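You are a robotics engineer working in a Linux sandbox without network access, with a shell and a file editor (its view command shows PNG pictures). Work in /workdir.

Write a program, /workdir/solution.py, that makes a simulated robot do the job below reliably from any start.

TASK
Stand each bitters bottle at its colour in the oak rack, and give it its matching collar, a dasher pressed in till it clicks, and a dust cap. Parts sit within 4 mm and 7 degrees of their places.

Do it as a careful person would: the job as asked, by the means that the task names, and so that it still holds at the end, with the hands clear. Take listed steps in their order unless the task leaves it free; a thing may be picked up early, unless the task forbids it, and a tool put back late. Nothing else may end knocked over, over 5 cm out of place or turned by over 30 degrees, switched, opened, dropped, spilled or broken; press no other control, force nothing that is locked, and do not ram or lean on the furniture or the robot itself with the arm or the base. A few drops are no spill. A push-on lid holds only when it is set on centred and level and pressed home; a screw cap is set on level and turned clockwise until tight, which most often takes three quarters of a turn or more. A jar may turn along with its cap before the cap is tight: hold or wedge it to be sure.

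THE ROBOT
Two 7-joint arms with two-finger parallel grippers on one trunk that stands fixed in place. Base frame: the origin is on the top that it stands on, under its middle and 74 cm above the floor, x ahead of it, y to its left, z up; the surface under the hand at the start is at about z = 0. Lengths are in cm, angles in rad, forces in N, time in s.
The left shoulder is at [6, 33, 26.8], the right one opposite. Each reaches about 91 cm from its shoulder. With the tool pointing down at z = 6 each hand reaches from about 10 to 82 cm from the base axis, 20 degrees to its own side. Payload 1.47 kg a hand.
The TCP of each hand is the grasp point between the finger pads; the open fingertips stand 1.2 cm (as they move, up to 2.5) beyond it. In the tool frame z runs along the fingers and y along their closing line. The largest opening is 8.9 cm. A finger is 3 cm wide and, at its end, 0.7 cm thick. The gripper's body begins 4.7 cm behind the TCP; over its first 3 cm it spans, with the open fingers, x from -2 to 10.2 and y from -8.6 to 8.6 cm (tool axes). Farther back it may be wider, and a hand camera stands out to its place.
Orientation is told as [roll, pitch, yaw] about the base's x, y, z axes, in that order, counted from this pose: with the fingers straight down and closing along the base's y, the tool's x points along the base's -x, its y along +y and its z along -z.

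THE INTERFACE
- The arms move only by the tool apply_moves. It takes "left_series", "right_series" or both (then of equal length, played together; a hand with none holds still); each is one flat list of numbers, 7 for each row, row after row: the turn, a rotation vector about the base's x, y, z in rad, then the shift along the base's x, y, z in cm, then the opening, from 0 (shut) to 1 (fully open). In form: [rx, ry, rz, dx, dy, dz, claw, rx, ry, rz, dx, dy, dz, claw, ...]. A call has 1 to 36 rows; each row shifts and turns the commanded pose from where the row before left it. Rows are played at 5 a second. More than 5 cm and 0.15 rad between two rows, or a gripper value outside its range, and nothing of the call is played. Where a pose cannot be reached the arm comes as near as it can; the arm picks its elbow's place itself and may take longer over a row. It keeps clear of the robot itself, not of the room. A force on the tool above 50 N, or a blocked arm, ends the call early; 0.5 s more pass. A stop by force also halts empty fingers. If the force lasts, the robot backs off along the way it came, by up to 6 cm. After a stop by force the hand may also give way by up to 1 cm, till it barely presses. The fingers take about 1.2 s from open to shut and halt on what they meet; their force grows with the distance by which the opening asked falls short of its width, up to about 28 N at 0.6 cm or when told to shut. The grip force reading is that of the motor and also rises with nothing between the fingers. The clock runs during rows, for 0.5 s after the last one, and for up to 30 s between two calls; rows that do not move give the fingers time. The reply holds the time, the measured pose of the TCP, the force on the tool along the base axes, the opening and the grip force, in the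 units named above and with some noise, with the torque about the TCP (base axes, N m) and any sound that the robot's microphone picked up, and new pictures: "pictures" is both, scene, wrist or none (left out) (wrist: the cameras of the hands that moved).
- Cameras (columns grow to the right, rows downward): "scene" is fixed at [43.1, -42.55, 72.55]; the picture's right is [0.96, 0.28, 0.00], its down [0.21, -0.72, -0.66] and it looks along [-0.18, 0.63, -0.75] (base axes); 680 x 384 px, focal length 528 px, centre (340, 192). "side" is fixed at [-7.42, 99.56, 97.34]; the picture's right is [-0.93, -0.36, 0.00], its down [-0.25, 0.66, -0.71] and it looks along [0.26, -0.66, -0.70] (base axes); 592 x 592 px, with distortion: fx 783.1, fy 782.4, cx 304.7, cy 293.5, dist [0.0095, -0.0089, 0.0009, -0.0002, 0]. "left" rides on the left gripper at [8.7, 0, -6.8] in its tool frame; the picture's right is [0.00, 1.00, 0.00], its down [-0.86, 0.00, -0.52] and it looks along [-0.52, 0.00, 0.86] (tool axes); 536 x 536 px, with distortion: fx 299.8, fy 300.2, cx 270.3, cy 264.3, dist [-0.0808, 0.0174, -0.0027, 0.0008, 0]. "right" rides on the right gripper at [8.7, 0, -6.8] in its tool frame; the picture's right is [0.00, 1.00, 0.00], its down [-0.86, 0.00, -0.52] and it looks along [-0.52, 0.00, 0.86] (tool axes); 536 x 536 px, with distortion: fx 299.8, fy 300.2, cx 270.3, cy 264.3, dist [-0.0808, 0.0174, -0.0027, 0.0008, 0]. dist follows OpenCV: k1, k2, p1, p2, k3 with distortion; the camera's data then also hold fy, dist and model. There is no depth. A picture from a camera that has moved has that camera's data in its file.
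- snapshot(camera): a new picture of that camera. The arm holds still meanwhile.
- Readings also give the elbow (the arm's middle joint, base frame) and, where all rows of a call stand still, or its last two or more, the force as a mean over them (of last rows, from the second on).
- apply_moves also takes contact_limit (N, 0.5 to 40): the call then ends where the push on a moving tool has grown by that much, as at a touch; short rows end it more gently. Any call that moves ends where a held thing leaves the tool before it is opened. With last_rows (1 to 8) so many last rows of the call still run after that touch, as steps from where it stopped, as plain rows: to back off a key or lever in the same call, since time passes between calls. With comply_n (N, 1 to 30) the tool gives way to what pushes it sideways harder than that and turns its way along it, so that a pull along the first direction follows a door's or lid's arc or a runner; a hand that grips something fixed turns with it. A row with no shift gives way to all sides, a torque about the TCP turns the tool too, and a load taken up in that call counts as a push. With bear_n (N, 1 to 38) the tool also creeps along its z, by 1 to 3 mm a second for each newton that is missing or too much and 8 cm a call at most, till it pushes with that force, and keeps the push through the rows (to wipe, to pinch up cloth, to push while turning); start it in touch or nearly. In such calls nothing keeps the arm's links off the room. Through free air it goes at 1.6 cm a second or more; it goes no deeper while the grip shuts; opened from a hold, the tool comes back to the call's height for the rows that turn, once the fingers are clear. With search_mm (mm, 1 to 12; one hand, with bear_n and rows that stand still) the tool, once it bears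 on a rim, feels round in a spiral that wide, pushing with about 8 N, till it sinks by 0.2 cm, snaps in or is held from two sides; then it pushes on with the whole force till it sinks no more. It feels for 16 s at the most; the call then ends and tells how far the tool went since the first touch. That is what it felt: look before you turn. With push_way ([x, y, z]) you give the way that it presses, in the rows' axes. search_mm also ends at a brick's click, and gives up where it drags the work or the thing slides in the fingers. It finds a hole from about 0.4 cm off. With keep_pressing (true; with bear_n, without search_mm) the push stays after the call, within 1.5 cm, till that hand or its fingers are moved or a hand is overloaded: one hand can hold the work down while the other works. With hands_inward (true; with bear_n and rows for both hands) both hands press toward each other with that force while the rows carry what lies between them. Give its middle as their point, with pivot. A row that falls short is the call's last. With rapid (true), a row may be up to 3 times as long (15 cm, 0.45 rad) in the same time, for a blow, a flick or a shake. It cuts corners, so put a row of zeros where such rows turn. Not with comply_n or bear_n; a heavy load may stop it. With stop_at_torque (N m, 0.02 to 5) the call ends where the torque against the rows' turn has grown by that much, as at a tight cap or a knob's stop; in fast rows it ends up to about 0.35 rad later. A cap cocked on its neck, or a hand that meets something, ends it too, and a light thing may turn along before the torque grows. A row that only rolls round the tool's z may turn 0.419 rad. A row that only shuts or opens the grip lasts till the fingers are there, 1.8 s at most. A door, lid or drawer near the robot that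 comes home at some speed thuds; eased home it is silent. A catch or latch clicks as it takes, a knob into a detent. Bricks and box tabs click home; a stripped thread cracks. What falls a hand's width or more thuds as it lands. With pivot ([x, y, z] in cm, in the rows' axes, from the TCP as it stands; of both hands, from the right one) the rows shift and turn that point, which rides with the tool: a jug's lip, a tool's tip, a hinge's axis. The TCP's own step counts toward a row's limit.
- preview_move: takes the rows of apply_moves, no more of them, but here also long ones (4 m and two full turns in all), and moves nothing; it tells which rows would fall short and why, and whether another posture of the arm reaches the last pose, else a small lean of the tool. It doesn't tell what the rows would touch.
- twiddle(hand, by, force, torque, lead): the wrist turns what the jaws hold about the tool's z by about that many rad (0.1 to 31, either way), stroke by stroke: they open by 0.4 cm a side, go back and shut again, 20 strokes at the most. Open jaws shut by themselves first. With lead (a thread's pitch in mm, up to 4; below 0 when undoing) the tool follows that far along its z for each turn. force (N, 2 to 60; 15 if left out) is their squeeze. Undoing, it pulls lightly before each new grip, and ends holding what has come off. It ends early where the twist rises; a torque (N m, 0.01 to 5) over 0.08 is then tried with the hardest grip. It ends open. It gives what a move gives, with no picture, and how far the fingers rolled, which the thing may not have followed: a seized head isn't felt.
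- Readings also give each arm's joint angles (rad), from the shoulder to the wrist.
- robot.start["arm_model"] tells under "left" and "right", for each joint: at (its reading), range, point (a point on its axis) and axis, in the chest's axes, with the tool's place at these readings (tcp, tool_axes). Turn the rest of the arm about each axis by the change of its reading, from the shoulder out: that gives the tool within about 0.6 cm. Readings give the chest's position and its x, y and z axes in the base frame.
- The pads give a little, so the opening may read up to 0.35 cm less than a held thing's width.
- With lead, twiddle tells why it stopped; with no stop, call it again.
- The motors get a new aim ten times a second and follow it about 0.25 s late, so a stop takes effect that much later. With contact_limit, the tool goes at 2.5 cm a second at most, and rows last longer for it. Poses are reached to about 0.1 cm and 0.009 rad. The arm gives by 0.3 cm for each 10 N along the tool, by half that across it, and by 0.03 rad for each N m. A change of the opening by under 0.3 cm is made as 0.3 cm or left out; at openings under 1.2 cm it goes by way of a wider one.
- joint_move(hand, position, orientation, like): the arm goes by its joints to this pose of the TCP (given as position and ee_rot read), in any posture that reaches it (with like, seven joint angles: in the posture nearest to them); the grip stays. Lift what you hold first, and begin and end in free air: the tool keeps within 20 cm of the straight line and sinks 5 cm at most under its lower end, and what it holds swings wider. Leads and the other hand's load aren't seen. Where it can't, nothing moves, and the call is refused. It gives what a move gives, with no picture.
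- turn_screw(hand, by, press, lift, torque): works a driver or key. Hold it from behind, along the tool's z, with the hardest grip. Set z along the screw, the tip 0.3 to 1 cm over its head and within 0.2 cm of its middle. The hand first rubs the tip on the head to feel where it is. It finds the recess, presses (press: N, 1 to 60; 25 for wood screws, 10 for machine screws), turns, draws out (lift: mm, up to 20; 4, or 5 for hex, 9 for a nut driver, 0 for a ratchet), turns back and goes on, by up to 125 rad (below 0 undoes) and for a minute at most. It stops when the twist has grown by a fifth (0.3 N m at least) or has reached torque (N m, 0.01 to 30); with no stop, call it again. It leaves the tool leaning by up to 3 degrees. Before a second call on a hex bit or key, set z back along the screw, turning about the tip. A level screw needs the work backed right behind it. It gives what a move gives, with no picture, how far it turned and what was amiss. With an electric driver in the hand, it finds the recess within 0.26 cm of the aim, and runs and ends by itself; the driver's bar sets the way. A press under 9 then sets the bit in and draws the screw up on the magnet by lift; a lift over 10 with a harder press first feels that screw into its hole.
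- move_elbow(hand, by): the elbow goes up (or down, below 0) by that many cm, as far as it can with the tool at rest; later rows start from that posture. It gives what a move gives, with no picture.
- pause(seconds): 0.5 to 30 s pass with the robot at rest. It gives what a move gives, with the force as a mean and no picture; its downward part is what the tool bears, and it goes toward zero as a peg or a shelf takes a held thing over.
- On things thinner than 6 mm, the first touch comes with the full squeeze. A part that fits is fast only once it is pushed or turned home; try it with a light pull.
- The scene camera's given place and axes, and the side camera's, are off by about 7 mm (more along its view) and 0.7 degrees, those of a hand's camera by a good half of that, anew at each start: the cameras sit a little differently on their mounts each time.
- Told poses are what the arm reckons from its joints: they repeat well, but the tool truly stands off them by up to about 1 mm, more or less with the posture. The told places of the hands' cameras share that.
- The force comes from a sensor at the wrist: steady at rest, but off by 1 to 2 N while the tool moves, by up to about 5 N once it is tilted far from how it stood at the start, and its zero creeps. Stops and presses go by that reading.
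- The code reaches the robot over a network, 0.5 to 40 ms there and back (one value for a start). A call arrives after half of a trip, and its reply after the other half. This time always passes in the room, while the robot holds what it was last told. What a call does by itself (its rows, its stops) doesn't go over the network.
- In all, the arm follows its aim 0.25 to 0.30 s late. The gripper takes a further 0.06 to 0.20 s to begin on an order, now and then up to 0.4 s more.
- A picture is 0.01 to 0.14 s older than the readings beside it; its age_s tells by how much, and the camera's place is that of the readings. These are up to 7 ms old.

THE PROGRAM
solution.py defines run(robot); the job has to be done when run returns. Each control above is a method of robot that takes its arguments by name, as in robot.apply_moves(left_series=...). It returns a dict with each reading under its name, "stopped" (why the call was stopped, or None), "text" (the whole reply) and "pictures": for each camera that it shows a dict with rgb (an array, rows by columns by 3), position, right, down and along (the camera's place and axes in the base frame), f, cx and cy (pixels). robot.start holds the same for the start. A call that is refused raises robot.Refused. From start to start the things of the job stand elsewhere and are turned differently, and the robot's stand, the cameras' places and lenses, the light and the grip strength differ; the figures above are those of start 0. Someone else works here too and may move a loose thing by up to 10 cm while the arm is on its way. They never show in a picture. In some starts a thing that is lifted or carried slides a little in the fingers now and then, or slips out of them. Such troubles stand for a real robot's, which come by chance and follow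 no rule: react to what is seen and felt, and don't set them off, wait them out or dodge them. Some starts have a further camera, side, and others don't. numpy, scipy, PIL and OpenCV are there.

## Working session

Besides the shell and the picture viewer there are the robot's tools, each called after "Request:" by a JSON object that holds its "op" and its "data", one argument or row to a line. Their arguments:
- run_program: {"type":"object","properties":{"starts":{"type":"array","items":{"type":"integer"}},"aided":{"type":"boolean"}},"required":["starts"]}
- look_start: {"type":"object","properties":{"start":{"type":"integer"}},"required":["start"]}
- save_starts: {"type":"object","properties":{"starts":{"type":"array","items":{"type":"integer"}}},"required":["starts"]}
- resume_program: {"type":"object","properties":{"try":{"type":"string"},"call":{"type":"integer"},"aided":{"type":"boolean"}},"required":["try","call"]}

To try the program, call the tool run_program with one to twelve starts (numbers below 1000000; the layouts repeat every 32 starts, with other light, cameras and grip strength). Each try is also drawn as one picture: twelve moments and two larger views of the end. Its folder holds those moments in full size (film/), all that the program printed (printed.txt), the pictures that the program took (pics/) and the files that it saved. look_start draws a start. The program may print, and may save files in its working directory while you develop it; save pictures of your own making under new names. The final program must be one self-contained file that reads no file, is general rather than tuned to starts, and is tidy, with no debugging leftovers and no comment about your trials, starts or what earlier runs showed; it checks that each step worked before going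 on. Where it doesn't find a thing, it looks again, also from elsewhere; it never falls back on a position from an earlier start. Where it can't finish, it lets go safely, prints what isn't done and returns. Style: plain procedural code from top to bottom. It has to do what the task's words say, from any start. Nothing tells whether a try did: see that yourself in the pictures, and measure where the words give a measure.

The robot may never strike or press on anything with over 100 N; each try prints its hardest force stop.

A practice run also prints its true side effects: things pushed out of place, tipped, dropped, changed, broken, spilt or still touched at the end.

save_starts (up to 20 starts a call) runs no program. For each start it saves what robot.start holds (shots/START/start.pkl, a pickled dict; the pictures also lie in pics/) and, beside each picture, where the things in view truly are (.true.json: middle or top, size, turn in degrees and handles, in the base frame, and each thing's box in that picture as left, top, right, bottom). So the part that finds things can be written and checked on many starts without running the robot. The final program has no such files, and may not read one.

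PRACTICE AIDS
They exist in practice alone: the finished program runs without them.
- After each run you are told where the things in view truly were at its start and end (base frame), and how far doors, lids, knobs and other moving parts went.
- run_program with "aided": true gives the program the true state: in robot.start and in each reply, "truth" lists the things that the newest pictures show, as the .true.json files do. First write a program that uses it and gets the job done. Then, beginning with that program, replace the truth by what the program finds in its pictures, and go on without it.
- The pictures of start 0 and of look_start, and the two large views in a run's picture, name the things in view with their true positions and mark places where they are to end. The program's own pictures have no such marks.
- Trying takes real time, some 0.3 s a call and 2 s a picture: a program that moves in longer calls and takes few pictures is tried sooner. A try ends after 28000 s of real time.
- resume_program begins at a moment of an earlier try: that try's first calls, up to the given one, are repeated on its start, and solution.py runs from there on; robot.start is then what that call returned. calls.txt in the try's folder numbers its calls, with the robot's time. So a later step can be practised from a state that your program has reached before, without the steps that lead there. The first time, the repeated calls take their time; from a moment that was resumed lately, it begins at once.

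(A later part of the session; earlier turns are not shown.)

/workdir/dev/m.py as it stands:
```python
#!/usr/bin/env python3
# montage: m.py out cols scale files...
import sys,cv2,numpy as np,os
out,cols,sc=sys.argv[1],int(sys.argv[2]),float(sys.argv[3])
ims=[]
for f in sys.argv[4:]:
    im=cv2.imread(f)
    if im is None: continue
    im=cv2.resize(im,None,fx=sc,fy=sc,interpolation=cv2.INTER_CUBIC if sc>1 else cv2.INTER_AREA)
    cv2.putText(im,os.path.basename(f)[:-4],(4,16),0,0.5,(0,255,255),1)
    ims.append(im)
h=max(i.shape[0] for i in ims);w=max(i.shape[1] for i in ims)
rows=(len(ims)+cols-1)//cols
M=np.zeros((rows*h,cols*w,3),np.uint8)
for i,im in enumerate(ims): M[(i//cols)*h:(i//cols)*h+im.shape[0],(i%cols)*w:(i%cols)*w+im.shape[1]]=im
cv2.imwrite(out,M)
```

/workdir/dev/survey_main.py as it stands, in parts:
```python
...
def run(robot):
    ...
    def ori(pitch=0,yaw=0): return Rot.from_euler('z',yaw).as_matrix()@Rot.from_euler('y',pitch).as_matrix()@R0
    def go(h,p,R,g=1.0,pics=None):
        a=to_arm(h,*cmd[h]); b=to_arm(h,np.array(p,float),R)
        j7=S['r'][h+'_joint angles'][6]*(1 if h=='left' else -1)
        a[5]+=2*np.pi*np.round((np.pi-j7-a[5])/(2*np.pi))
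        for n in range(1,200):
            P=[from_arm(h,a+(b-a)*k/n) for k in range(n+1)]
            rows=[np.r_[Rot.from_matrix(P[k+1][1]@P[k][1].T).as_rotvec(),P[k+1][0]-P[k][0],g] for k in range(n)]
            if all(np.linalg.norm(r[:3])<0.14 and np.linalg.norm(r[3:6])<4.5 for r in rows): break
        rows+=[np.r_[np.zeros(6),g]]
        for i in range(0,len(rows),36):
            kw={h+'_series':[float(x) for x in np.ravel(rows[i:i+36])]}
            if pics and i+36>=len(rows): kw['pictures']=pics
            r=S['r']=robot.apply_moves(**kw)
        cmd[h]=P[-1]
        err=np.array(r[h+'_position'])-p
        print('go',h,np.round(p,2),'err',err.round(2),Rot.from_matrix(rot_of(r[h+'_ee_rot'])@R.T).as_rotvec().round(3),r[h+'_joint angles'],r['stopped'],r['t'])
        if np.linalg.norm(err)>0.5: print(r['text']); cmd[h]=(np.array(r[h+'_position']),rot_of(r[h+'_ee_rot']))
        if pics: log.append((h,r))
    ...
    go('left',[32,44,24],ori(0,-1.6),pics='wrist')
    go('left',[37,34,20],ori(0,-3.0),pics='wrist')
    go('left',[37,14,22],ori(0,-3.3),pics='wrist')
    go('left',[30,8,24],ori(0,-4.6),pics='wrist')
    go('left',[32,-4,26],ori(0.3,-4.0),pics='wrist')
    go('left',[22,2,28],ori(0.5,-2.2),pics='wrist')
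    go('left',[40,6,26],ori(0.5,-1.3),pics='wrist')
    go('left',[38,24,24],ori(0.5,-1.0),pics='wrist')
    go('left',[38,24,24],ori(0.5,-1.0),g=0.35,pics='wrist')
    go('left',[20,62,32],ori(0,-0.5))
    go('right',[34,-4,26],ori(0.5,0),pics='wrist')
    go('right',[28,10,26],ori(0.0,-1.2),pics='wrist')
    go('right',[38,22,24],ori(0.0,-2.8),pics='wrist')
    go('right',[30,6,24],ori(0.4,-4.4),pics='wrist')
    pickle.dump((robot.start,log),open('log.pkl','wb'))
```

Request:
{"op": "run_program", "data": {
  "starts": [3,28],
  "aided": true
}}

```text
start 3: the program ran to its end; ended at 42 s after 16 calls; force stops 0; side effects: none; picture: runs/006_start3/film.png
truly, at the start (base frame, cm): oak bitters rack middle [45.6, 14.2, 1.7], turned -93.0 degrees; red bitters bottle middle [32.3, -5.1, 5.2], turned 170.0 degrees; red collar middle [35.1, 14.8, 2.5], turned -169.0 degrees; black dust cap middle [27.2, 37.4, 1.1], turned 135.0 degrees; orange bitters bottle middle [43.2, -8.2, 5.2], turned -150.0 degrees; orange collar middle [34.5, 33.5, 2.5], turned -90.0 degrees; black dust cap middle [25.6, 27.7, 2.9], turned -177.0 degrees; yellow bitters bottle middle [25.2, 0.6, 5.2], turned -89.0 degrees; yellow collar middle [38.7, 9.6, 0.7], turned -90.0 degrees; black dust cap middle [16.1, 19.8, 1.1], turned 142.0 degrees; green bitters bottle middle [15.1, -6.6, 5.2], turned -164.0 degrees; green collar middle [34.5, 21.5, 2.5], turned -90.0 degrees; black dust cap middle [14.9, 15.1, 1.1], turned -168.0 degrees; purple bitters bottle middle [35.1, 2.3, 5.2], turned -105.0 degrees; purple collar middle [36.0, 27.1, 2.5], turned -167.0 degrees; black dust cap middle [18.7, 9.6, 1.1], turned 159.0 degrees
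truly, at the end (base frame, cm): oak bitters rack middle [45.6, 14.2, 1.7], turned -93.0 degrees; red bitters bottle middle [32.3, -5.1, 5.2], turned 170.0 degrees; red collar middle [35.1, 14.8, 2.5], turned -169.0 degrees; black dust cap middle [27.2, 37.4, 1.1], turned 135.0 degrees; orange bitters bottle middle [43.2, -8.2, 5.2], turned -150.0 degrees; orange collar middle [34.5, 33.5, 2.5], turned -90.0 degrees; black dust cap middle [25.6, 27.7, 2.9], turned -177.0 degrees; yellow bitters bottle middle [25.2, 0.6, 5.2], turned -89.0 degrees; yellow collar middle [38.7, 9.6, 0.7], turned -90.0 degrees; black dust cap middle [16.1, 19.8, 1.1], turned 142.0 degrees; green bitters bottle middle [15.1, -6.6, 5.2], turned -164.0 degrees; green collar middle [34.5, 21.5, 2.5], turned -90.0 degrees; black dust cap middle [14.9, 15.1, 1.1], turned -168.0 degrees; purple bitters bottle middle [35.1, 2.3, 5.2], turned -105.0 degrees; purple collar middle [36.0, 27.1, 2.5], turned -167.0 degrees; black dust cap middle [18.7, 9.6, 1.1], turned 159.0 degrees
go right [ 32 -40  34] err [ 0.01 -0.02  0.07] [-0.    -0.004 -0.002] [-0.454, -0.724, 0.122, 2.327, 0.082, 1.532, -2.505] None 3.4
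go left [34 46 24] err [ 0.01 -0.05 -0.02] [-0.001  0.002 -0.002] [-1.114, -0.387, 0.824, 2.279, -0.098, 1.464, 2.29] None 5.3
go left [32 44 24] err [ 0.06 -0.04  0.03] [ 0.003 -0.002 -0.002] [-0.717, -0.705, 0.264, 2.588, 0.176, 1.241, 0.969] None 7.9
go left [37 34 20] err [ 0.09 -0.01  0.  ] [ 0.002  0.002 -0.006] [-0.272, -0.536, 0.222, 2.608, 0.127, 1.065, -0.005] None 10.9
go left [37 14 22] err [-0.06 -0.07 -0.02] [ 0.003 -0.    -0.   ] [-0.054, -0.412, 0.552, 2.407, 0.234, 1.101, 0.192] None 12.8
go left [30  8 24] err [ 0.    0.02 -0.01] [ 0.004 -0.002  0.001] [0.311, -0.475, 0.435, 2.416, 0.206, 1.171, -0.838] None 15.5
go left [32 -4 26] err [ 0.01 -0.01  0.06] [ 0.001 -0.    -0.002] [0.195, -0.382, 0.71, 2.327, 0.314, 0.829, -0.134] None 17.3
go left [22  2 28] err [ 0.03  0.02 -0.06] [-0.001 -0.003  0.003] [-0.225, -0.902, 1.169, 2.119, 0.309, 1.541, 1.648] None 20.9
go left [40  6 26] err [ 0.06  0.03 -0.06] [ 0.     0.004 -0.004] [-1.257, -0.848, 1.578, 1.648, 0.414, 1.768, 2.066] None 23.0
go left [38 24 24] err [-0.02 -0.01 -0.06] [-0.002 -0.004  0.001] [-1.141, -0.843, 1.269, 2.131, 0.351, 1.606, 1.993] None 24.8
go left [38 24 24] err [ 0.03  0.   -0.07] [-0.002 -0.002  0.002] [-1.143, -0.843, 1.271, 2.129, 0.351, 1.604, 1.993] None 26.6
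go left [20 62 32] err [-0.05 -0.01 -0.05] [-0.003 -0.001 -0.003] [-1.616, -0.585, 0.368, 2.267, 0.204, 1.431, 1.306] None 29.5
go right [34 -4 26] err [-0.05 -0.01  0.06] [ 0.002 -0.001  0.004] [0.075, 0.089, 0.576, 1.859, 0.25, 1.611, -2.529] None 32.5
go right [28 10 26] err [-0.04 -0.06  0.01] [ 0.003 -0.001 -0.001] [0.363, 0.028, 0.744, 1.925, -0.021, 1.194, -0.827] None 35.2
go right [38 22 24] err [ 0.01 -0.05 -0.07] [-0.001  0.003 -0.005] [0.735, 0.653, 0.494, 1.161, -0.293, 1.4, 0.853] None 38.4
go right [30  6 24] err [ 0.01 -0.13  0.01] [-0.  0. -0.] [0.904, 0.192, 0.274, 1.765, -0.305, 1.51, 2.51] None 41.6

start 28: the program ran to its end; ended at 42 s after 16 calls; force stops 0; side effects: none; picture: runs/006_start28/film.png
truly, at the start (base frame, cm): oak bitters rack middle [46.1, 24.2, 1.7], turned -89.0 degrees; red bitters bottle middle [24.3, 6.0, 5.2], turned -23.0 degrees; red collar middle [35.5, 23.8, 2.5], turned -180.0 degrees; black dust cap middle [18.5, 42.5, 0.8], turned -108.0 degrees; orange bitters bottle middle [29.0, -0.6, 5.2], turned -166.0 degrees; orange collar middle [35.4, 49.6, 1.5], turned -28.0 degrees; black dust cap middle [17.7, 40.6, 0.8], turned 151.0 degrees; yellow bitters bottle middle [9.7, 8.6, 5.2], turned 180.0 degrees; yellow collar middle [33.5, 19.4, 2.5], turned 172.0 degrees; black dust cap middle [15.1, 30.4, 1.1], turned -139.0 degrees; green bitters bottle middle [16.3, 14.1, 5.2], turned 1.0 degrees; green collar middle [33.4, 33.8, 2.5], turned -90.0 degrees; black dust cap middle [18.7, 24.5, 1.1], turned 65.0 degrees; purple bitters bottle middle [35.8, 10.0, 5.2], turned -99.0 degrees; purple collar middle [33.4, 39.8, 2.5], turned -90.0 degrees; black dust cap middle [20.9, 19.6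, 2.9], turned -113.0 degrees
truly, at the end (base frame, cm): oak bitters rack middle [46.1, 24.2, 1.7], turned -89.0 degrees; red bitters bottle middle [24.3, 6.0, 5.2], turned -23.0 degrees; red collar middle [35.5, 23.8, 2.5], turned -180.0 degrees; black dust cap middle [18.5, 42.5, 0.8], turned -108.0 degrees; orange bitters bottle middle [29.0, -0.6, 5.2], turned -166.0 degrees; orange collar middle [35.4, 49.6, 1.5], turned -28.0 degrees; black dust cap middle [17.7, 40.6, 0.8], turned 151.0 degrees; yellow bitters bottle middle [9.7, 8.6, 5.2], turned 180.0 degrees; yellow collar middle [33.5, 19.4, 2.5], turned 172.0 degrees; black dust cap middle [15.1, 30.4, 1.1], turned -139.0 degrees; green bitters bottle middle [16.3, 14.1, 5.2], turned 1.0 degrees; green collar middle [33.4, 33.8, 2.5], turned -90.0 degrees; black dust cap middle [18.7, 24.5, 1.1], turned 65.0 degrees; purple bitters bottle middle [35.8, 10.0, 5.2], turned -99.0 degrees; purple collar middle [33.4, 39.8, 2.5], turned -90.0 degrees; black dust cap middle [20.9, 19.6, 2.9], turned -113.0 degrees
go right [ 32 -40  34] err [-0.02  0.02  0.03] [ 0.     0.    -0.003] [0.192, -0.759, -0.293, 2.32, -0.199, 1.559, -2.159] None 3.4
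go left [34 46 24] err [ 0.04 -0.05  0.01] [ 0.     0.001 -0.001] [-0.794, -0.298, 0.548, 2.276, -0.197, 1.484, 2.402] None 5.8
go left [32 44 24] err [ 0.04 -0.06 -0.02] [ 0.002  0.002 -0.002] [-0.515, -0.677, 0.099, 2.588, 0.065, 1.229, 1.079] None 8.3
go left [37 34 20] err [ 0.07 -0.05 -0.04] [0.003 0.002 0.001] [-0.082, -0.524, 0.051, 2.608, 0.024, 1.059, 0.093] None 11.3
go left [37 14 22] err [ 0.   -0.05  0.06] [-0.001  0.004 -0.004] [0.173, -0.368, 0.344, 2.409, 0.141, 1.089, 0.267] None 13.2
go left [30  8 24] err [ 0.01 -0.05  0.05] [-0.003 -0.    -0.   ] [0.496, -0.445, 0.271, 2.417, 0.129, 1.155, -0.77] None 16.0
go left [32 -4 26] err [ 0.05 -0.04  0.08] [0.002 0.002 0.002] [0.422, -0.325, 0.508, 2.33, 0.185, 0.808, -0.033] None 17.7
go left [22  2 28] err [ 0.05  0.05 -0.04] [ 0.005 -0.002 -0.   ] [-0.047, -0.62, 1.136, 2.126, 0.082, 1.489, 1.883] None 21.3
go left [40  6 26] err [ 0.09  0.02 -0.08] [-0.001  0.001 -0.004] [-1.281, -0.627, 1.756, 1.665, 0.234, 1.696, 2.234] None 23.5
go left [38 24 24] err [ 0.03 -0.01 -0.02] [-0.001 -0.001 -0.004] [-0.997, -0.552, 1.253, 2.14, 0.14, 1.536, 2.224] None 25.2
go left [38 24 24] err [ 0.03 -0.01 -0.04] [ 0.    -0.002 -0.005] [-0.997, -0.552, 1.253, 2.142, 0.14, 1.536, 2.224] None 27.0
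go left [20 62 32] err [ 0.05 -0.03 -0.05] [-0.003 -0.001  0.001] [-1.37, -0.546, 0.188, 2.271, 0.101, 1.412, 1.417] None 30.0
go right [34 -4 26] err [-0.02  0.04  0.07] [ 0.    -0.004  0.   ] [0.724, 0.077, -0.099, 1.854, 0.29, 1.623, -2.564] None 33.1
go right [28 10 26] err [-0.04  0.04  0.05] [ 0.002 -0.002 -0.001] [0.977, 0.024, 0.122, 1.918, -0.003, 1.197, -0.84] None 35.9
go right [38 22 24] err [ 0.03 -0.03  0.  ] [-0.002  0.005 -0.   ] [1.091, 0.607, -0.075, 1.162, 0.045, 1.377, 0.677] None 39.0
go right [30  6 24] err [0.01 0.03 0.04] [-0.003 -0.001  0.002] [1.419, 0.197, -0.29, 1.763, -0.218, 1.491, 2.435] None 42.2
```

```bash
cd /workdir; ls runs/006_start28; P=runs/006_start28/pics; python3 dev/m.py dev/a.png 4 0.75 $(ls $P/*.png | grep -v 000_ ); python3 - <<'E'
import pickle,numpy as np,json
from scipy.spatial.transform import Rotation as Rot
np.set_printoptions(precision=4,suppress=True,linewidth=200)
R0=np.diag([-1.,1.,-1.])
st,log=pickle.load(open('runs/006_start28/log.pkl','rb'))
def fk(m,q):
    R=np.eye(3);t=np.zeros(3)
    for i in range(7):
        Q=Rot.from_rotvec(np.array(m['axis'][i])*(q[i]-m['at'][i])).as_matrix(); p=np.array(m['point'][i])
        t=t+R@(p-Q@p); R=R@Q
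    return R@np.array(m['tcp'])+t+[0,0,26.8],R@np.array(m['tool_axes']).T
for h,r in log:
    p=r['pictures'][h]; R=Rot.from_euler('xyz',r[h+'_ee_rot']).as_matrix()@R0; t=np.array(r[h+'_position'])
    C=np.array([p['right'],p['down'],p['along']])
    t2,R2=fk(st['arm_model'][h],r[h+'_joint angles'])
    print(h,R.T@(p['position']-t),(C@R)[2],(C@R)[0],t2-t,Rot.from_matrix(R2@R.T).as_rotvec(),r['chest position'])
E
```

```text
calls.txt
film
film.png
log.pkl
pics
printed.txt
solution.py
left [ 8.6994  0.0366 -6.7058] [-0.5181  0.001   0.8554] [ 0.0009  1.     -0.0007] [-0.0259  0.0395 -0.0065] [ 0.0006 -0.0007  0.0018] [0.0, -0.01, 26.8]
left [ 8.7081 -0.0048 -6.7726] [-0.5178  0.0003  0.8555] [-0.0007  1.     -0.0007] [ 0.054  -0.033   0.0587] [-0.0015 -0.0016 -0.0011] [0.0, -0.01, 26.8]
left [ 8.6485 -0.0497 -6.7772] [-0.5165 -0.0007  0.8562] [0.0005 1.     0.0012] [ 0.0038 -0.0307  0.0649] [ 0.0018 -0.0005  0.    ] [0.0, -0.01, 26.8]
left [ 8.6208 -0.0877 -6.7347] [-0.5161 -0.0002  0.8566] [0.0012 1.     0.001 ] [-0.0398  0.0232 -0.0613] [0.0003 0.0008 0.0002] [0.0, -0.01, 26.8]
left [ 8.5634  0.0066 -6.7943] [-0.5173 -0.001   0.8558] [-0.0005  1.      0.0009] [0.0588 0.0028 0.0376] [-0.0012 -0.0005 -0.0012] [0.0, -0.01, 26.8]
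left [ 8.5996 -0.0205 -6.7383] [-0.5165 -0.0011  0.8563] [0.0001 1.     0.0013] [ 0.0338  0.0413 -0.026 ] [0.0008 0.0001 0.0014] [0.0, -0.01, 26.8]
left [ 8.6791 -0.0718 -6.7311] [-0.5174  0.0011  0.8557] [ 0.0012  1.     -0.0006] [-0.0026  0.0045  0.0035] [-0.0017  0.0015  0.0018] [0.0, -0.01, 26.8]
left [ 8.7127 -0.0084 -6.72  ] [-0.517   0.0012  0.856 ] [ 0.0003  1.     -0.0013] [ 0.0015 -0.01    0.0081] [ 0.0001 -0.0005 -0.0002] [0.0, -0.01, 26.8]
left [ 8.6798 -0.0074 -6.7266] [-0.5167  0.0017  0.8561] [ 0.0018  1.     -0.0009] [ 0.0239 -0.0245  0.0158] [ 0.0007 -0.0004  0.0006] [0.0, -0.01, 26.8]
left [ 8.6967  0.003  -6.7287] [-0.5163  0.      0.8565] [0.0015 1.     0.0009] [-0.0301  0.0209 -0.0224] [0.0002 0.0027 0.0026] [0.0, -0.01, 26.8]
right [ 8.5874 -0.17   -6.9394] [-0.5175  0.      0.8557] [0.0001 1.     0.    ] [ 0.0318 -0.0001  0.0126] [0.0005 0.0002 0.0003] [0.0, -0.01, 26.8]
right [ 8.496   0.0548 -6.9114] [-0.5168  0.0001  0.8561] [ 0.0002  1.0001 -0.0001] [ 0.0589 -0.0041  0.0704] [ 0.0009  0.0004 -0.0005] [0.0, -0.01, 26.8]
right [ 8.7081  0.1577 -6.8536] [-0.5163  0.0012  0.8565] [ 0.0016  1.     -0.0004] [-0.0113  0.0407  0.0889] [-0.0001 -0.002   0.002 ] [0.0, -0.01, 26.8]
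right [ 8.8782 -0.0636 -6.8032] [-0.5171 -0.0006  0.856 ] [0.0002 1.     0.0009] [ 0.0747 -0.0735  0.0121] [-0.001  -0.0001 -0.0019] [0.0, -0.01, 26.8]
```

View /workdir/dev/a.png

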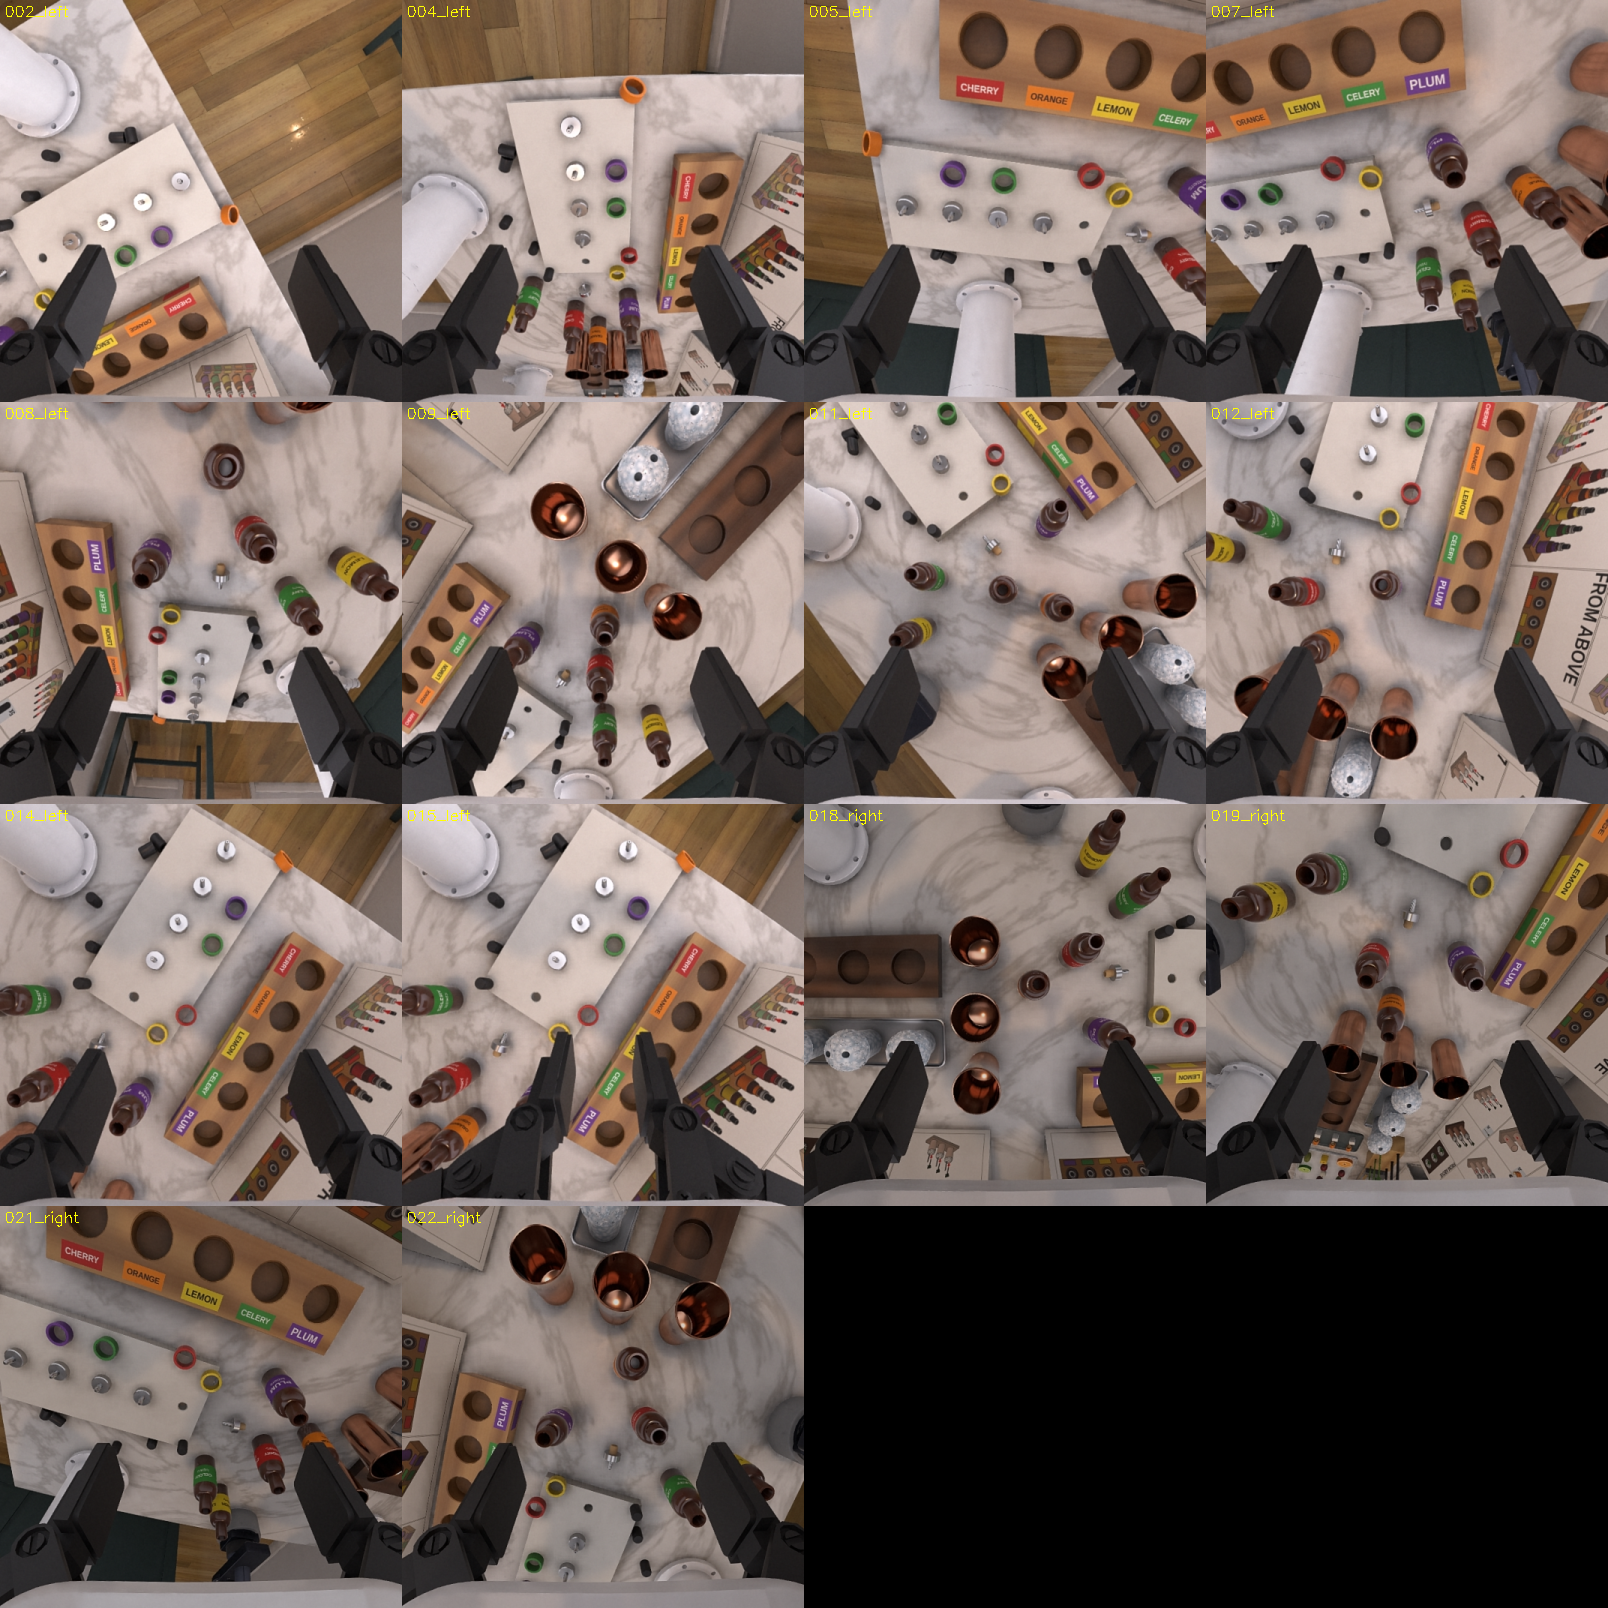

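```bash
cd /workdir && cat > dev/cal0.py <<'E'
import pickle,numpy as np,cv2,sys,time
from scipy.spatial.transform import Rotation as Rot
from scipy.optimize import least_squares
np.set_printoptions(precision=4,suppress=True,linewidth=200)
R0=np.diag([-1.,1.,-1.])
a=0.5432
MOUNT_R=np.array([[0,1,0],[-np.cos(a),0,-np.sin(a)],[-np.sin(a),0,np.cos(a)]]).T
MOUNT_T=np.array([8.7,0,-6.8])
def load(run,hand):
    st,log=pickle.load(open(f'{run}/log.pkl','rb'))
    V=[]
    for h,r in log:
        if h!=hand: continue
        p=r['pictures'][h]; R=Rot.from_euler('xyz',r[h+'_ee_rot']).as_matrix()@R0; t=np.array(r[h+'_position'])
        C=np.array([p['right'],p['down'],p['along']]).T
        K=np.array([[p['f'],0,p['cx']],[0,p['fy'],p['cy']],[0,0,1]])
        V.append(dict(rgb=p['rgb'],K=K,dist=np.array(p['dist']),R=R,t=t,C=Rot.from_matrix(C).as_matrix(),c=np.array(p['position']),w=r[h+'_grip_width']))
    return V
def feats(V):
    sift=cv2.SIFT_create(3000,contrastThreshold=0.01)
    for v in V:
        g=cv2.cvtColor(v['rgb'],cv2.COLOR_RGB2GRAY)
        k,d=sift.detectAndCompute(g,None)
        P=np.array([x.pt for x in k])-0.25
        n=cv2.undistortPoints((P+OFF)[:,None],v['K'],v['dist'])[:,0]
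        v['ray']=np.c_[n,np.ones(len(n))]; v['ray']/=np.linalg.norm(v['ray'],axis=1)[:,None]
        v['des']=np.sqrt(d/d.sum(1,keepdims=True))
def match(V):
    M=[]
    for i in range(len(V)):
        for j in range(i):
            if np.linalg.norm(V[i]['c']-V[j]['c'])<5: continue
            m=cv2.BFMatcher().knnMatch(V[i]['des'],V[j]['des'],k=2)
            for x,y in m:
                if x.distance<0.75*y.distance: M.append((i,j,*V[i]['ray'][x.queryIdx],*V[j]['ray'][x.trainIdx]))
    return np.array(M)
def poses(V,x,mode):
    dR=Rot.from_rotvec(x[3:6]).as_matrix()
    if mode=='cam': return np.array([v['C']@dR for v in V]),np.array([v['c']+v['C']@MOUNT_R.T@x[:3] for v in V])
    if mode=='tcp': return np.array([v['R']@MOUNT_R@dR for v in V]),np.array([v['t']+v['R']@(MOUNT_T+x[:3]) for v in V])
    if mode=='mix': return np.array([v['C']@dR for v in V]),np.array([v['t']+v['C']@MOUNT_R.T@(MOUNT_T+x[:3]) for v in V])
def res(x,V,M,mode,pts=False):
    C,c=poses(V,x,mode); i=M[:,0].astype(int); j=M[:,1].astype(int)
    a=np.einsum('nij,nj->ni',C[i],M[:,2:5]); b=np.einsum('nij,nj->ni',C[j],M[:,5:8]); d=c[j]-c[i]
    n=np.cross(a,b); s=np.linalg.norm(n,axis=1)+1e-9
    ta=np.einsum('ni,ni->n',np.cross(d,b),n)/s**2; tb=np.einsum('ni,ni->n',np.cross(d,a),n)/s**2
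    e=np.einsum('ni,ni->n',d,n)/s/np.hypot(ta,tb)*300
    if pts: return e,(c[i]+a*ta[:,None]+c[j]+b*tb[:,None])/2,ta,tb,s
    return e
OFF=0.5
if __name__=='__main__':
  for run in sys.argv[1:]:
   for hand in('left','right'):
    t=time.time();V=load(run,hand); feats(V); M=match(V)
    e,P,ta,tb,s=res(np.zeros(6),V,M,'cam',True)
    ok=(abs(e)<10)&(ta>12)&(tb>12)&(ta<60)&(tb<60)&(s>0.15)&(P[:,2]>-2); M=M[ok]
    print(run,hand,len(M),time.time()-t)
    for mode in('cam','tcp','mix'):
        x=np.zeros(6)
        for sc in(3,0.5): x=least_squares(res,x,args=(V,M,mode),loss='cauchy',f_scale=sc).x
        e,P,*_=res(x,V,M,mode,True)
        z=P[(abs(e)<1)&(abs(P[:,2])<0.6),2]
        print('  ',mode,x,'med',np.median(abs(e)).round(3),'z',np.percentile(z,[25,50,75]),len(z))
E
python3 dev/cal0.py runs/006_start3 runs/006_start28
```

```text
runs/006_start3 left 2618 1.3327596187591553
   cam [-0.0961  0.3049 -0.3039  0.0024 -0.0029  0.0059] med 0.295 z [-0.1534 -0.0664  0.0234] 974
   tcp [-0.0988  0.2776 -0.426   0.0025 -0.002   0.0069] med 0.346 z [-0.028   0.075   0.1532] 958
   mix [-0.1252  0.2877 -0.3828  0.0027 -0.0024  0.0066] med 0.325 z [-0.0463  0.045   0.1297] 968
runs/006_start3 right 239 0.4215714931488037
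   cam [-0.6943  0.3784  0.2018 -0.0014 -0.0062 -0.0023] med 0.203 z [0.1593 0.2398 0.3592] 75
   tcp [-0.7484  0.3364  0.2285 -0.0015 -0.0051 -0.0033] med 0.184 z [-0.0067  0.1057  0.2384] 74
   mix [-0.7458  0.3444  0.2067 -0.0012 -0.0058 -0.0039] med 0.187 z [0.0044 0.1517 0.2772] 78
runs/006_start28 left 2951 1.826758861541748
   cam [-0.1737  0.0729  0.4589 -0.0039 -0.002  -0.0003] med 0.224 z [-0.0663  0.0142  0.0975] 1163
   tcp [-0.2402  0.0606  0.5699 -0.0044 -0.0022 -0.0006] med 0.223 z [-0.1054 -0.0117  0.0682] 1175
   mix [-0.2372  0.0507  0.5575 -0.0041 -0.0017 -0.0005] med 0.205 z [-0.0982 -0.0172  0.0585] 1174
runs/006_start28 right 236 0.3625032901763916
   cam [-0.4947 -0.3615  0.1548  0.003   0.0037  0.0016] med 0.185 z [0.0085 0.0815 0.181 ] 130
   tcp [-0.5115 -0.3595  0.0526  0.0034  0.0034  0.0026] med 0.2 z [0.0134 0.094  0.1807] 129
   mix [-0.5116 -0.3418  0.1286  0.0029  0.003   0.0038] med 0.2 z [-0.0189  0.0474  0.1429] 129
```

```bash
cd /workdir && python3 - <<'E'
s=open('dev/survey_main.py').read()
i=s.index("    go('left',[38,24,24],ori(0.5,-1.0),g=0.35")
s=s[:i]+'''    def look(P,dist,elev,yaw,pitch=0,g=1):
        R=ori(pitch,yaw); cam=np.array(P)+dist*np.array([-np.cos(yaw)*np.cos(elev),-np.sin(yaw)*np.cos(elev),np.sin(elev)])
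        p=cam-R@[8.7,0,-6.8]
        c=cmd['left'][0]
        if c[2]<15 and np.linalg.norm(c[:2]-p[:2])>1: go('left',[c[0],c[1],16],cmd['left'][1])
        if p[2]<15: go('left',[p[0],p[1],16],R)
        go('left',p,R,g,pics='wrist')
    T=robot.start['truth']
    if any(t['tilt']==180 and 'cap' in t['name'] for t in T):
        look([19.8,30.1,2],13,1.5,-6.1+1.0,0.2); look([19.8,30.1,2],13,1.4,-0.6,0.3)
        look([20.3,41.8,1],14,1.3,-0.2,0.3)
        look([40.3,54.9,1.5],12,1.2,-1.5); look([40.3,54.9,1.5],12,1.2,-2.5)
        look([35.1,42.7,2.5],11,1.3,-1.5)
        look([36.7,18.1,10.4],10,1.5,-1.5); look([36.7,18.1,9],12,0.7,-1.5); look([36.7,18.1,9],12,0.7,-3.1)
        look([29.3,16.2,7],15,0.55,-2.0,-0.4)
        look([46,34,3],13,1.3,-1.5)
    else:
        look([38.7,9.6,1],18,1.5,-4.3); look([38.7,9.6,1],13,1.45,-4.7)
        look([34.5,21.5,2.5],11,1.45,-1.5)
        look([31,40,1],13,1.3,-1.5); look([31,40,1],13,1.3,-3); look([31,40,1],13,1.3,-4.4)
    for g in (0.45,0.3,0.2): go('left',[38,24,24],ori(0.5,-1.0),g=g,pics='wrist')
    pickle.dump((robot.start,log),open('log.pkl','wb'))
'''
s=s.replace("        print('go',h,np.round(p,2),'err'","        if 0: print('go',h,np.round(p,2),'err'").replace("print(r['text']);","print('short',p,err);")
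open('solution.py','w').write(s)
E
```

```text
(no output)
```

Request:
{"op": "run_program", "data": {
  "starts": [40,35],
  "aided": true
}}

```text
start 40: the program ran to its end; ended at 90 s after 44 calls; force stops 1, the hardest at 64 N; side effects: none; picture: runs/007_start40/film.png
truly, at the start (base frame, cm): oak bitters rack middle [46.0, 34.6, 1.7], turned -88.0 degrees; red bitters bottle middle [29.3, 16.2, 5.2], turned 124.0 degrees; red collar middle [35.3, 36.7, 2.5], turned -88.0 degrees; black dust cap middle [14.7, 53.1, 1.1], turned 20.0 degrees; orange bitters bottle middle [39.1, 10.4, 5.2], turned -49.0 degrees; orange collar middle [40.3, 54.9, 1.5], turned -51.0 degrees; black dust cap middle [14.5, 46.3, 1.1], turned 55.0 degrees; yellow bitters bottle middle [20.2, 22.0, 5.2], turned -46.0 degrees; yellow collar middle [35.5, 30.7, 2.5], turned -88.0 degrees; black dust cap middle [20.3, 41.8, 0.8], turned 96.0 degrees; green bitters bottle middle [14.4, 11.4, 5.2], turned -180.0 degrees; green collar middle [35.1, 42.7, 2.5], turned -88.0 degrees; black dust cap middle [22.3, 38.5, 2.9], turned 84.0 degrees; purple bitters bottle middle [36.7, 18.1, 5.2], turned -80.0 degrees; purple collar middle [33.9, 48.1, 2.5], turned -100.0 degrees; black dust cap middle [19.8, 30.1, 1.1], turned 133.0 degrees
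truly, at the end (base frame, cm): oak bitters rack middle [46.0, 34.6, 1.7], turned -88.0 degrees; red bitters bottle middle [29.3, 16.2, 5.2], turned 124.0 degrees; red collar middle [35.3, 36.7, 2.5], turned -88.0 degrees; black dust cap middle [14.7, 53.1, 1.1], turned 20.0 degrees; orange bitters bottle middle [39.1, 10.4, 5.2], turned -49.0 degrees; orange collar middle [40.3, 54.9, 1.5], turned -51.0 degrees; black dust cap middle [14.5, 46.3, 1.1], turned 55.0 degrees; yellow bitters bottle middle [20.2, 22.0, 5.2], turned -46.0 degrees; yellow collar middle [35.5, 30.7, 2.5], turned -88.0 degrees; black dust cap middle [20.3, 41.8, 0.8], turned 96.0 degrees; green bitters bottle middle [14.4, 11.4, 5.2], turned -180.0 degrees; green collar middle [35.1, 42.7, 2.5], turned -88.0 degrees; black dust cap middle [22.3, 38.5, 2.9], turned 84.0 degrees; purple bitters bottle middle [36.7, 18.1, 5.2], turned -80.0 degrees; purple collar middle [33.9, 48.1, 2.5], turned -100.0 degrees; black dust cap middle [19.8, 30.1, 1.1], turned 133.0 degrees
short [23.17753513 27.7893039   5.74353257] [ 0.11246487 -0.0493039   5.08646743]

start 35: the program ran to its end; ended at 67 s after 30 calls; force stops 0; side effects: none; picture: runs/007_start35/film.png
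truly, at the start (base frame, cm): oak bitters rack middle [45.6, 14.2, 1.7], turned -93.0 degrees; red bitters bottle middle [32.3, -5.1, 5.2], turned 170.0 degrees; red collar middle [35.1, 14.8, 2.5], turned -169.0 degrees; black dust cap middle [27.2, 37.4, 1.1], turned 135.0 degrees; orange bitters bottle middle [43.2, -8.2, 5.2], turned -150.0 degrees; orange collar middle [34.5, 33.5, 2.5], turned -90.0 degrees; black dust cap middle [25.6, 27.7, 2.9], turned -177.0 degrees; yellow bitters bottle middle [25.2, 0.6, 5.2], turned -89.0 degrees; yellow collar middle [38.7, 9.6, 0.7], turned -90.0 degrees; black dust cap middle [16.1, 19.8, 1.1], turned 142.0 degrees; green bitters bottle middle [15.1, -6.6, 5.2], turned -164.0 degrees; green collar middle [34.5, 21.5, 2.5], turned -90.0 degrees; black dust cap middle [14.9, 15.1, 1.1], turned -168.0 degrees; purple bitters bottle middle [35.1, 2.3, 5.2], turned -105.0 degrees; purple collar middle [36.0, 27.1, 2.5], turned -167.0 degrees; black dust cap middle [18.7, 9.6, 1.1], turned 159.0 degrees
truly, at the end (base frame, cm): oak bitters rack middle [45.6, 14.2, 1.7], turned -93.0 degrees; red bitters bottle middle [32.3, -5.1, 5.2], turned 170.0 degrees; red collar middle [35.1, 14.8, 2.5], turned -169.0 degrees; black dust cap middle [27.2, 37.4, 1.1], turned 135.0 degrees; orange bitters bottle middle [43.2, -8.2, 5.2], turned -150.0 degrees; orange collar middle [34.5, 33.5, 2.5], turned -90.0 degrees; black dust cap middle [25.6, 27.7, 2.9], turned -177.0 degrees; yellow bitters bottle middle [25.2, 0.6, 5.2], turned -89.0 degrees; yellow collar middle [38.7, 9.6, 0.7], turned -90.0 degrees; black dust cap middle [16.1, 19.8, 1.1], turned 142.0 degrees; green bitters bottle middle [15.1, -6.6, 5.2], turned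 -164.0 degrees; green collar middle [34.5, 21.5, 2.5], turned -90.0 degrees; black dust cap middle [14.9, 15.1, 1.1], turned -168.0 degrees; purple bitters bottle middle [35.1, 2.3, 5.2], turned -105.0 degrees; purple collar middle [36.0, 27.1, 2.5], turned -167.0 degrees; black dust cap middle [18.7, 9.6, 1.1], turned 159.0 degrees
```

```bash
cd /workdir && cat > dev/crop.py <<'E'
import sys,pickle,cv2,numpy as np
sys.path.insert(0,'dev')
from cal0 import *
def crop(v,P,half=2.4,out=380):
    q=v['C'].T@(np.array(P)-v['c']); uv=cv2.projectPoints(q[None],np.zeros(3),np.zeros(3),v['K'],v['dist'])[0][0,0]
    h=half/np.linalg.norm(q)*300*1.1; s=out/(2*h)
    M=np.array([[s,0,out/2-s*uv[0]],[0,s,out/2-s*uv[1]]])
    return cv2.warpAffine(v['rgb'][:,:,::-1],M,(out,out),flags=cv2.INTER_CUBIC)
A=load('runs/007_start40','left');B=load('runs/007_start35','left')
L=[crop(A[9],[19.8,30.1,1.5]),crop(A[10],[19.8,30.1,1.5]),crop(A[11],[20.3,41.8,1]),crop(A[12],[40.3,54.9,1.5]),crop(A[13],[40.3,54.9,1.5]),crop(A[14],[35.1,42.7,2.5]),
crop(A[15],[36.7,18.1,10]),crop(A[16],[36.7,18.1,8],4),crop(A[18],[29.3,16.2,6],6),crop(A[19],[47,34.6,3],4),crop(B[10],[38.7,9.6,0.7]),crop(B[11],[34.5,21.5,2.5]),crop(B[12],[31,40,1],4),crop(B[13],[31,40,1],4),crop(B[14],[31,40,1],4),crop(A[14],[28.5,42.7,3])]
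cv2.imwrite('dev/a.png',np.vstack([np.hstack(L[i:i+4]) for i in range(0,16,4)]))
E
python3 dev/crop.py
```

```text
(no output)
```

View /workdir/dev/a.png

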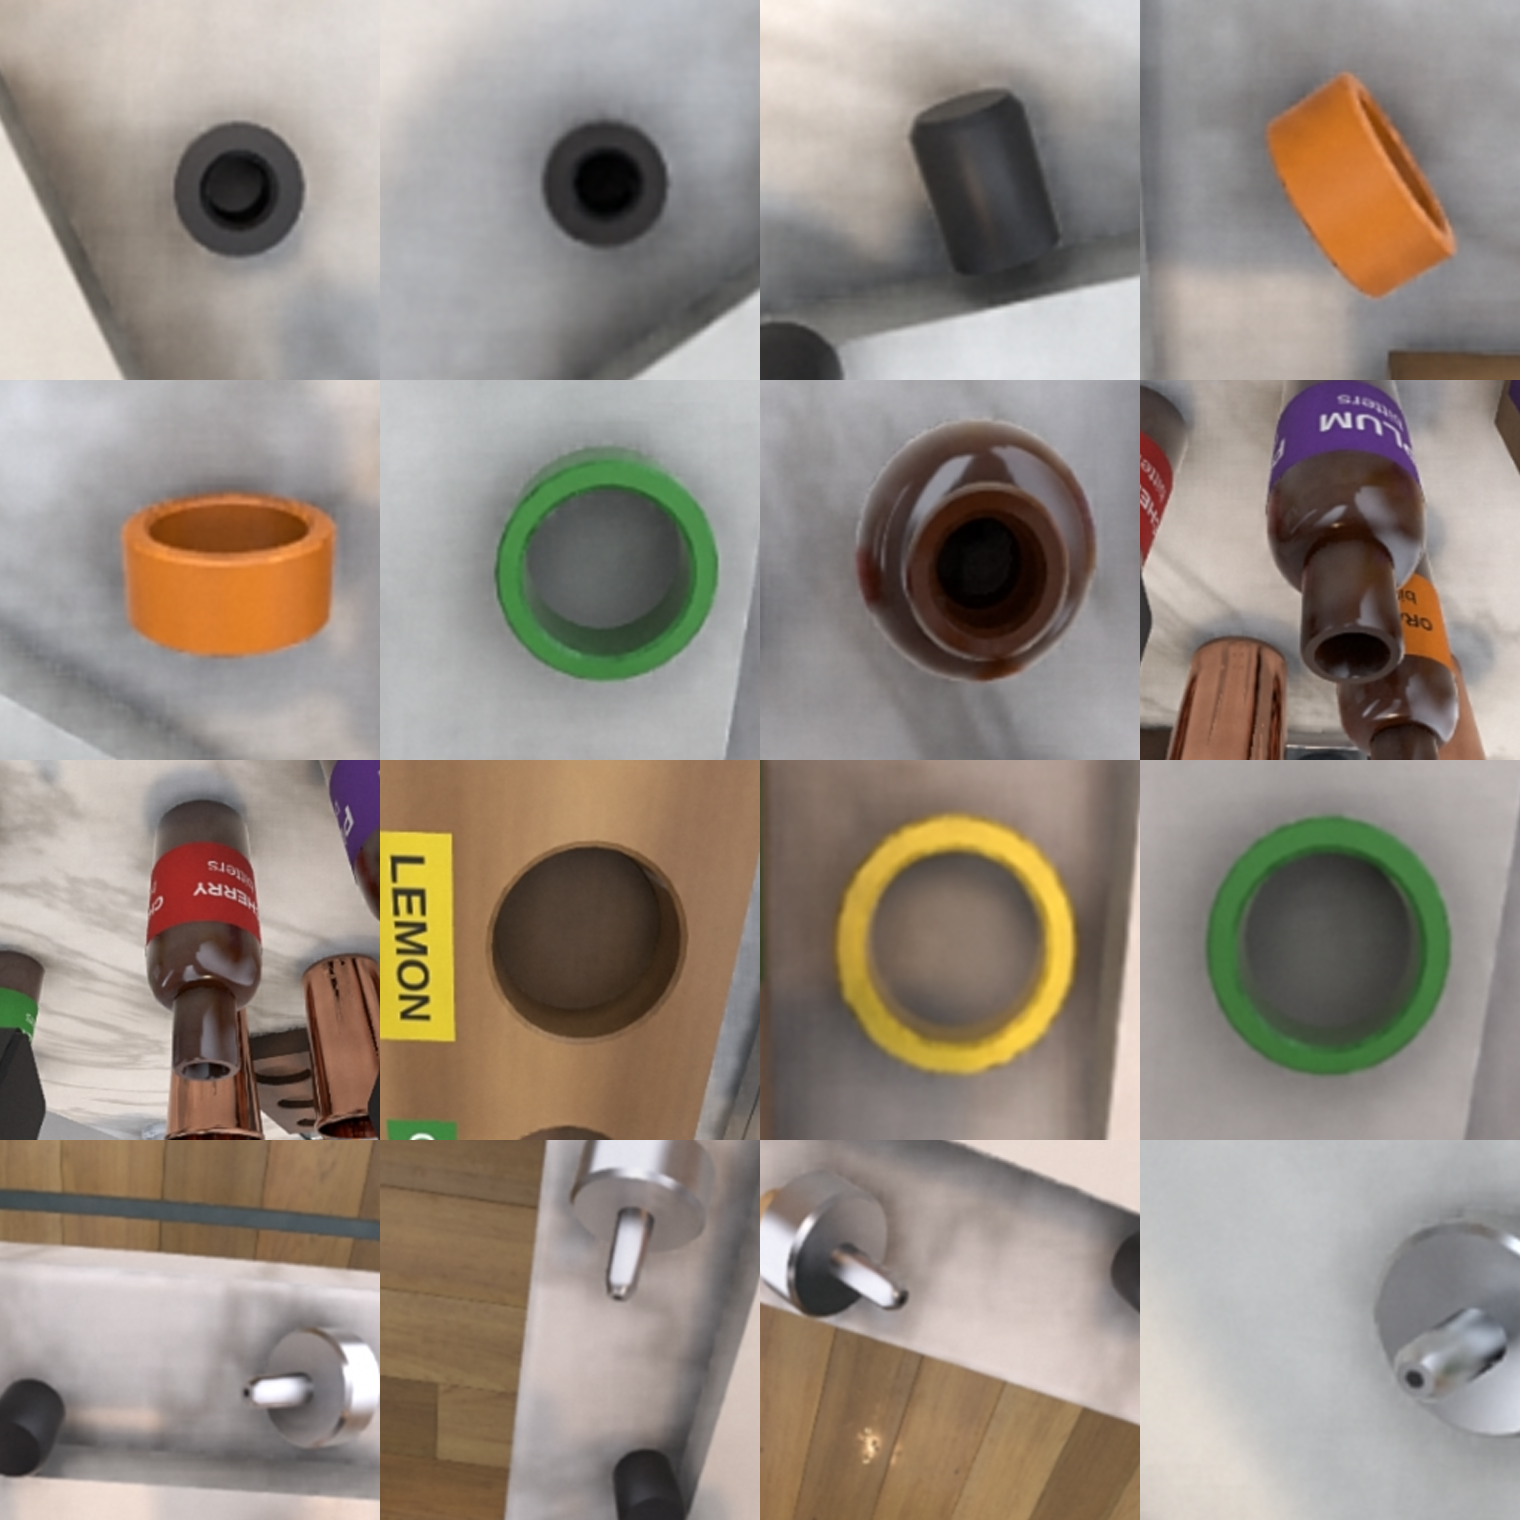

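```bash
cd /workdir && cat > dev/meas.py <<'E'
import sys,pickle,cv2,numpy as np
sys.path.insert(0,'dev')
import cal0
from cal0 import *
from scipy.ndimage import map_coordinates
def fullba(run):
    V=load(run,'left'); feats(V); M=match(V)
    e,P,ta,tb,s=res(np.zeros(6),V,M,'cam',True)
    M=M[(abs(e)<12)&(ta>7)&(tb>7)&(ta<60)&(tb<60)&(s>0.15)&(P[:,2]>-2)]
    x=np.zeros(6)
    for sc in(3,0.5): x=least_squares(res,x,args=(V,M,'mix'),loss='cauchy',f_scale=sc).x
    M=M[abs(res(x,V,M,'mix'))<2.5]
    n=len(V); W=[dict(v) for v in V]
    def f(y):
        d=y[6:].reshape(n,6)
        for v,w,k in zip(V,W,d): w['t']=v['t']+k[:3]; w['C']=Rot.from_rotvec(k[3:]).as_matrix()@v['C']
        e=res(y[:6],W,M,'mix')
        return np.r_[np.sign(e)*np.sqrt(np.log1p((e/0.4)**2))*0.7,(d/([0.04]*3+[0.001]*3)).ravel()]
    y=least_squares(f,np.r_[x,np.zeros(6*n)],x_scale=np.tile([0.04]*3+[0.001]*3,n+1)).x; f(y)
    e,P,*_=res(y[:6],W,M,'mix',True)
    print(run,x,y[:6],np.median(abs(e)),'z',np.percentile(P[abs(P[:,2])<0.5,2],[25,50,75]))
    print(np.std(y[6:].reshape(n,6),axis=0))
    C,c=poses(W,y[:6],'mix')
    for v,a,b in zip(V,C,c): v['C']=a; v['c']=b; v['x']=y[:6]; del v['des']
    return V,P[abs(e)<0.7]
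if __name__=='__main__':
    for r in sys.argv[1:]: pickle.dump(fullba(r),open(r+'/ba.pkl','wb'))
E
time python3 dev/meas.py runs/007_start40 runs/007_start35 runs/006_start3 runs/006_start28
```

```text
runs/007_start40 [ 0.0045 -0.539  -0.1521 -0.0011  0.0001 -0.005 ] [ 0.0142 -0.5337 -0.1463 -0.0015  0.0001 -0.0048] 0.15149485975956603 z [-0.0484  0.0079  0.0652]
[0.0109 0.0135 0.0121 0.0002 0.0002 0.0004]
runs/007_start35 [-0.0753 -0.0319  0.3567 -0.0002  0.003  -0.008 ] [-0.092  -0.0303  0.3488  0.0002  0.0029 -0.0078] 0.14953601276470346 z [-0.0553  0.0036  0.0597]
[0.0083 0.0096 0.0146 0.0002 0.0002 0.0003]
runs/006_start3 [-0.1249  0.2877 -0.3824  0.0027 -0.0024  0.0066] [-0.074   0.2756 -0.1798 -0.     -0.0026  0.0051] 0.14827503169304412 z [-0.1285 -0.0658 -0.0067]
[0.0247 0.0132 0.0327 0.0004 0.0006 0.0005]
runs/006_start28 [-0.238   0.0522  0.5565 -0.004  -0.0018 -0.0005] [-0.2265  0.0607  0.5065 -0.0039 -0.002  -0.0002] 0.16135634815615493 z [-0.0594  0.0188  0.0879]
[0.0095 0.0073 0.0117 0.0002 0.0002 0.0002]
real	0m17.636s
user	0m31.684s
sys	0m0.813s
```

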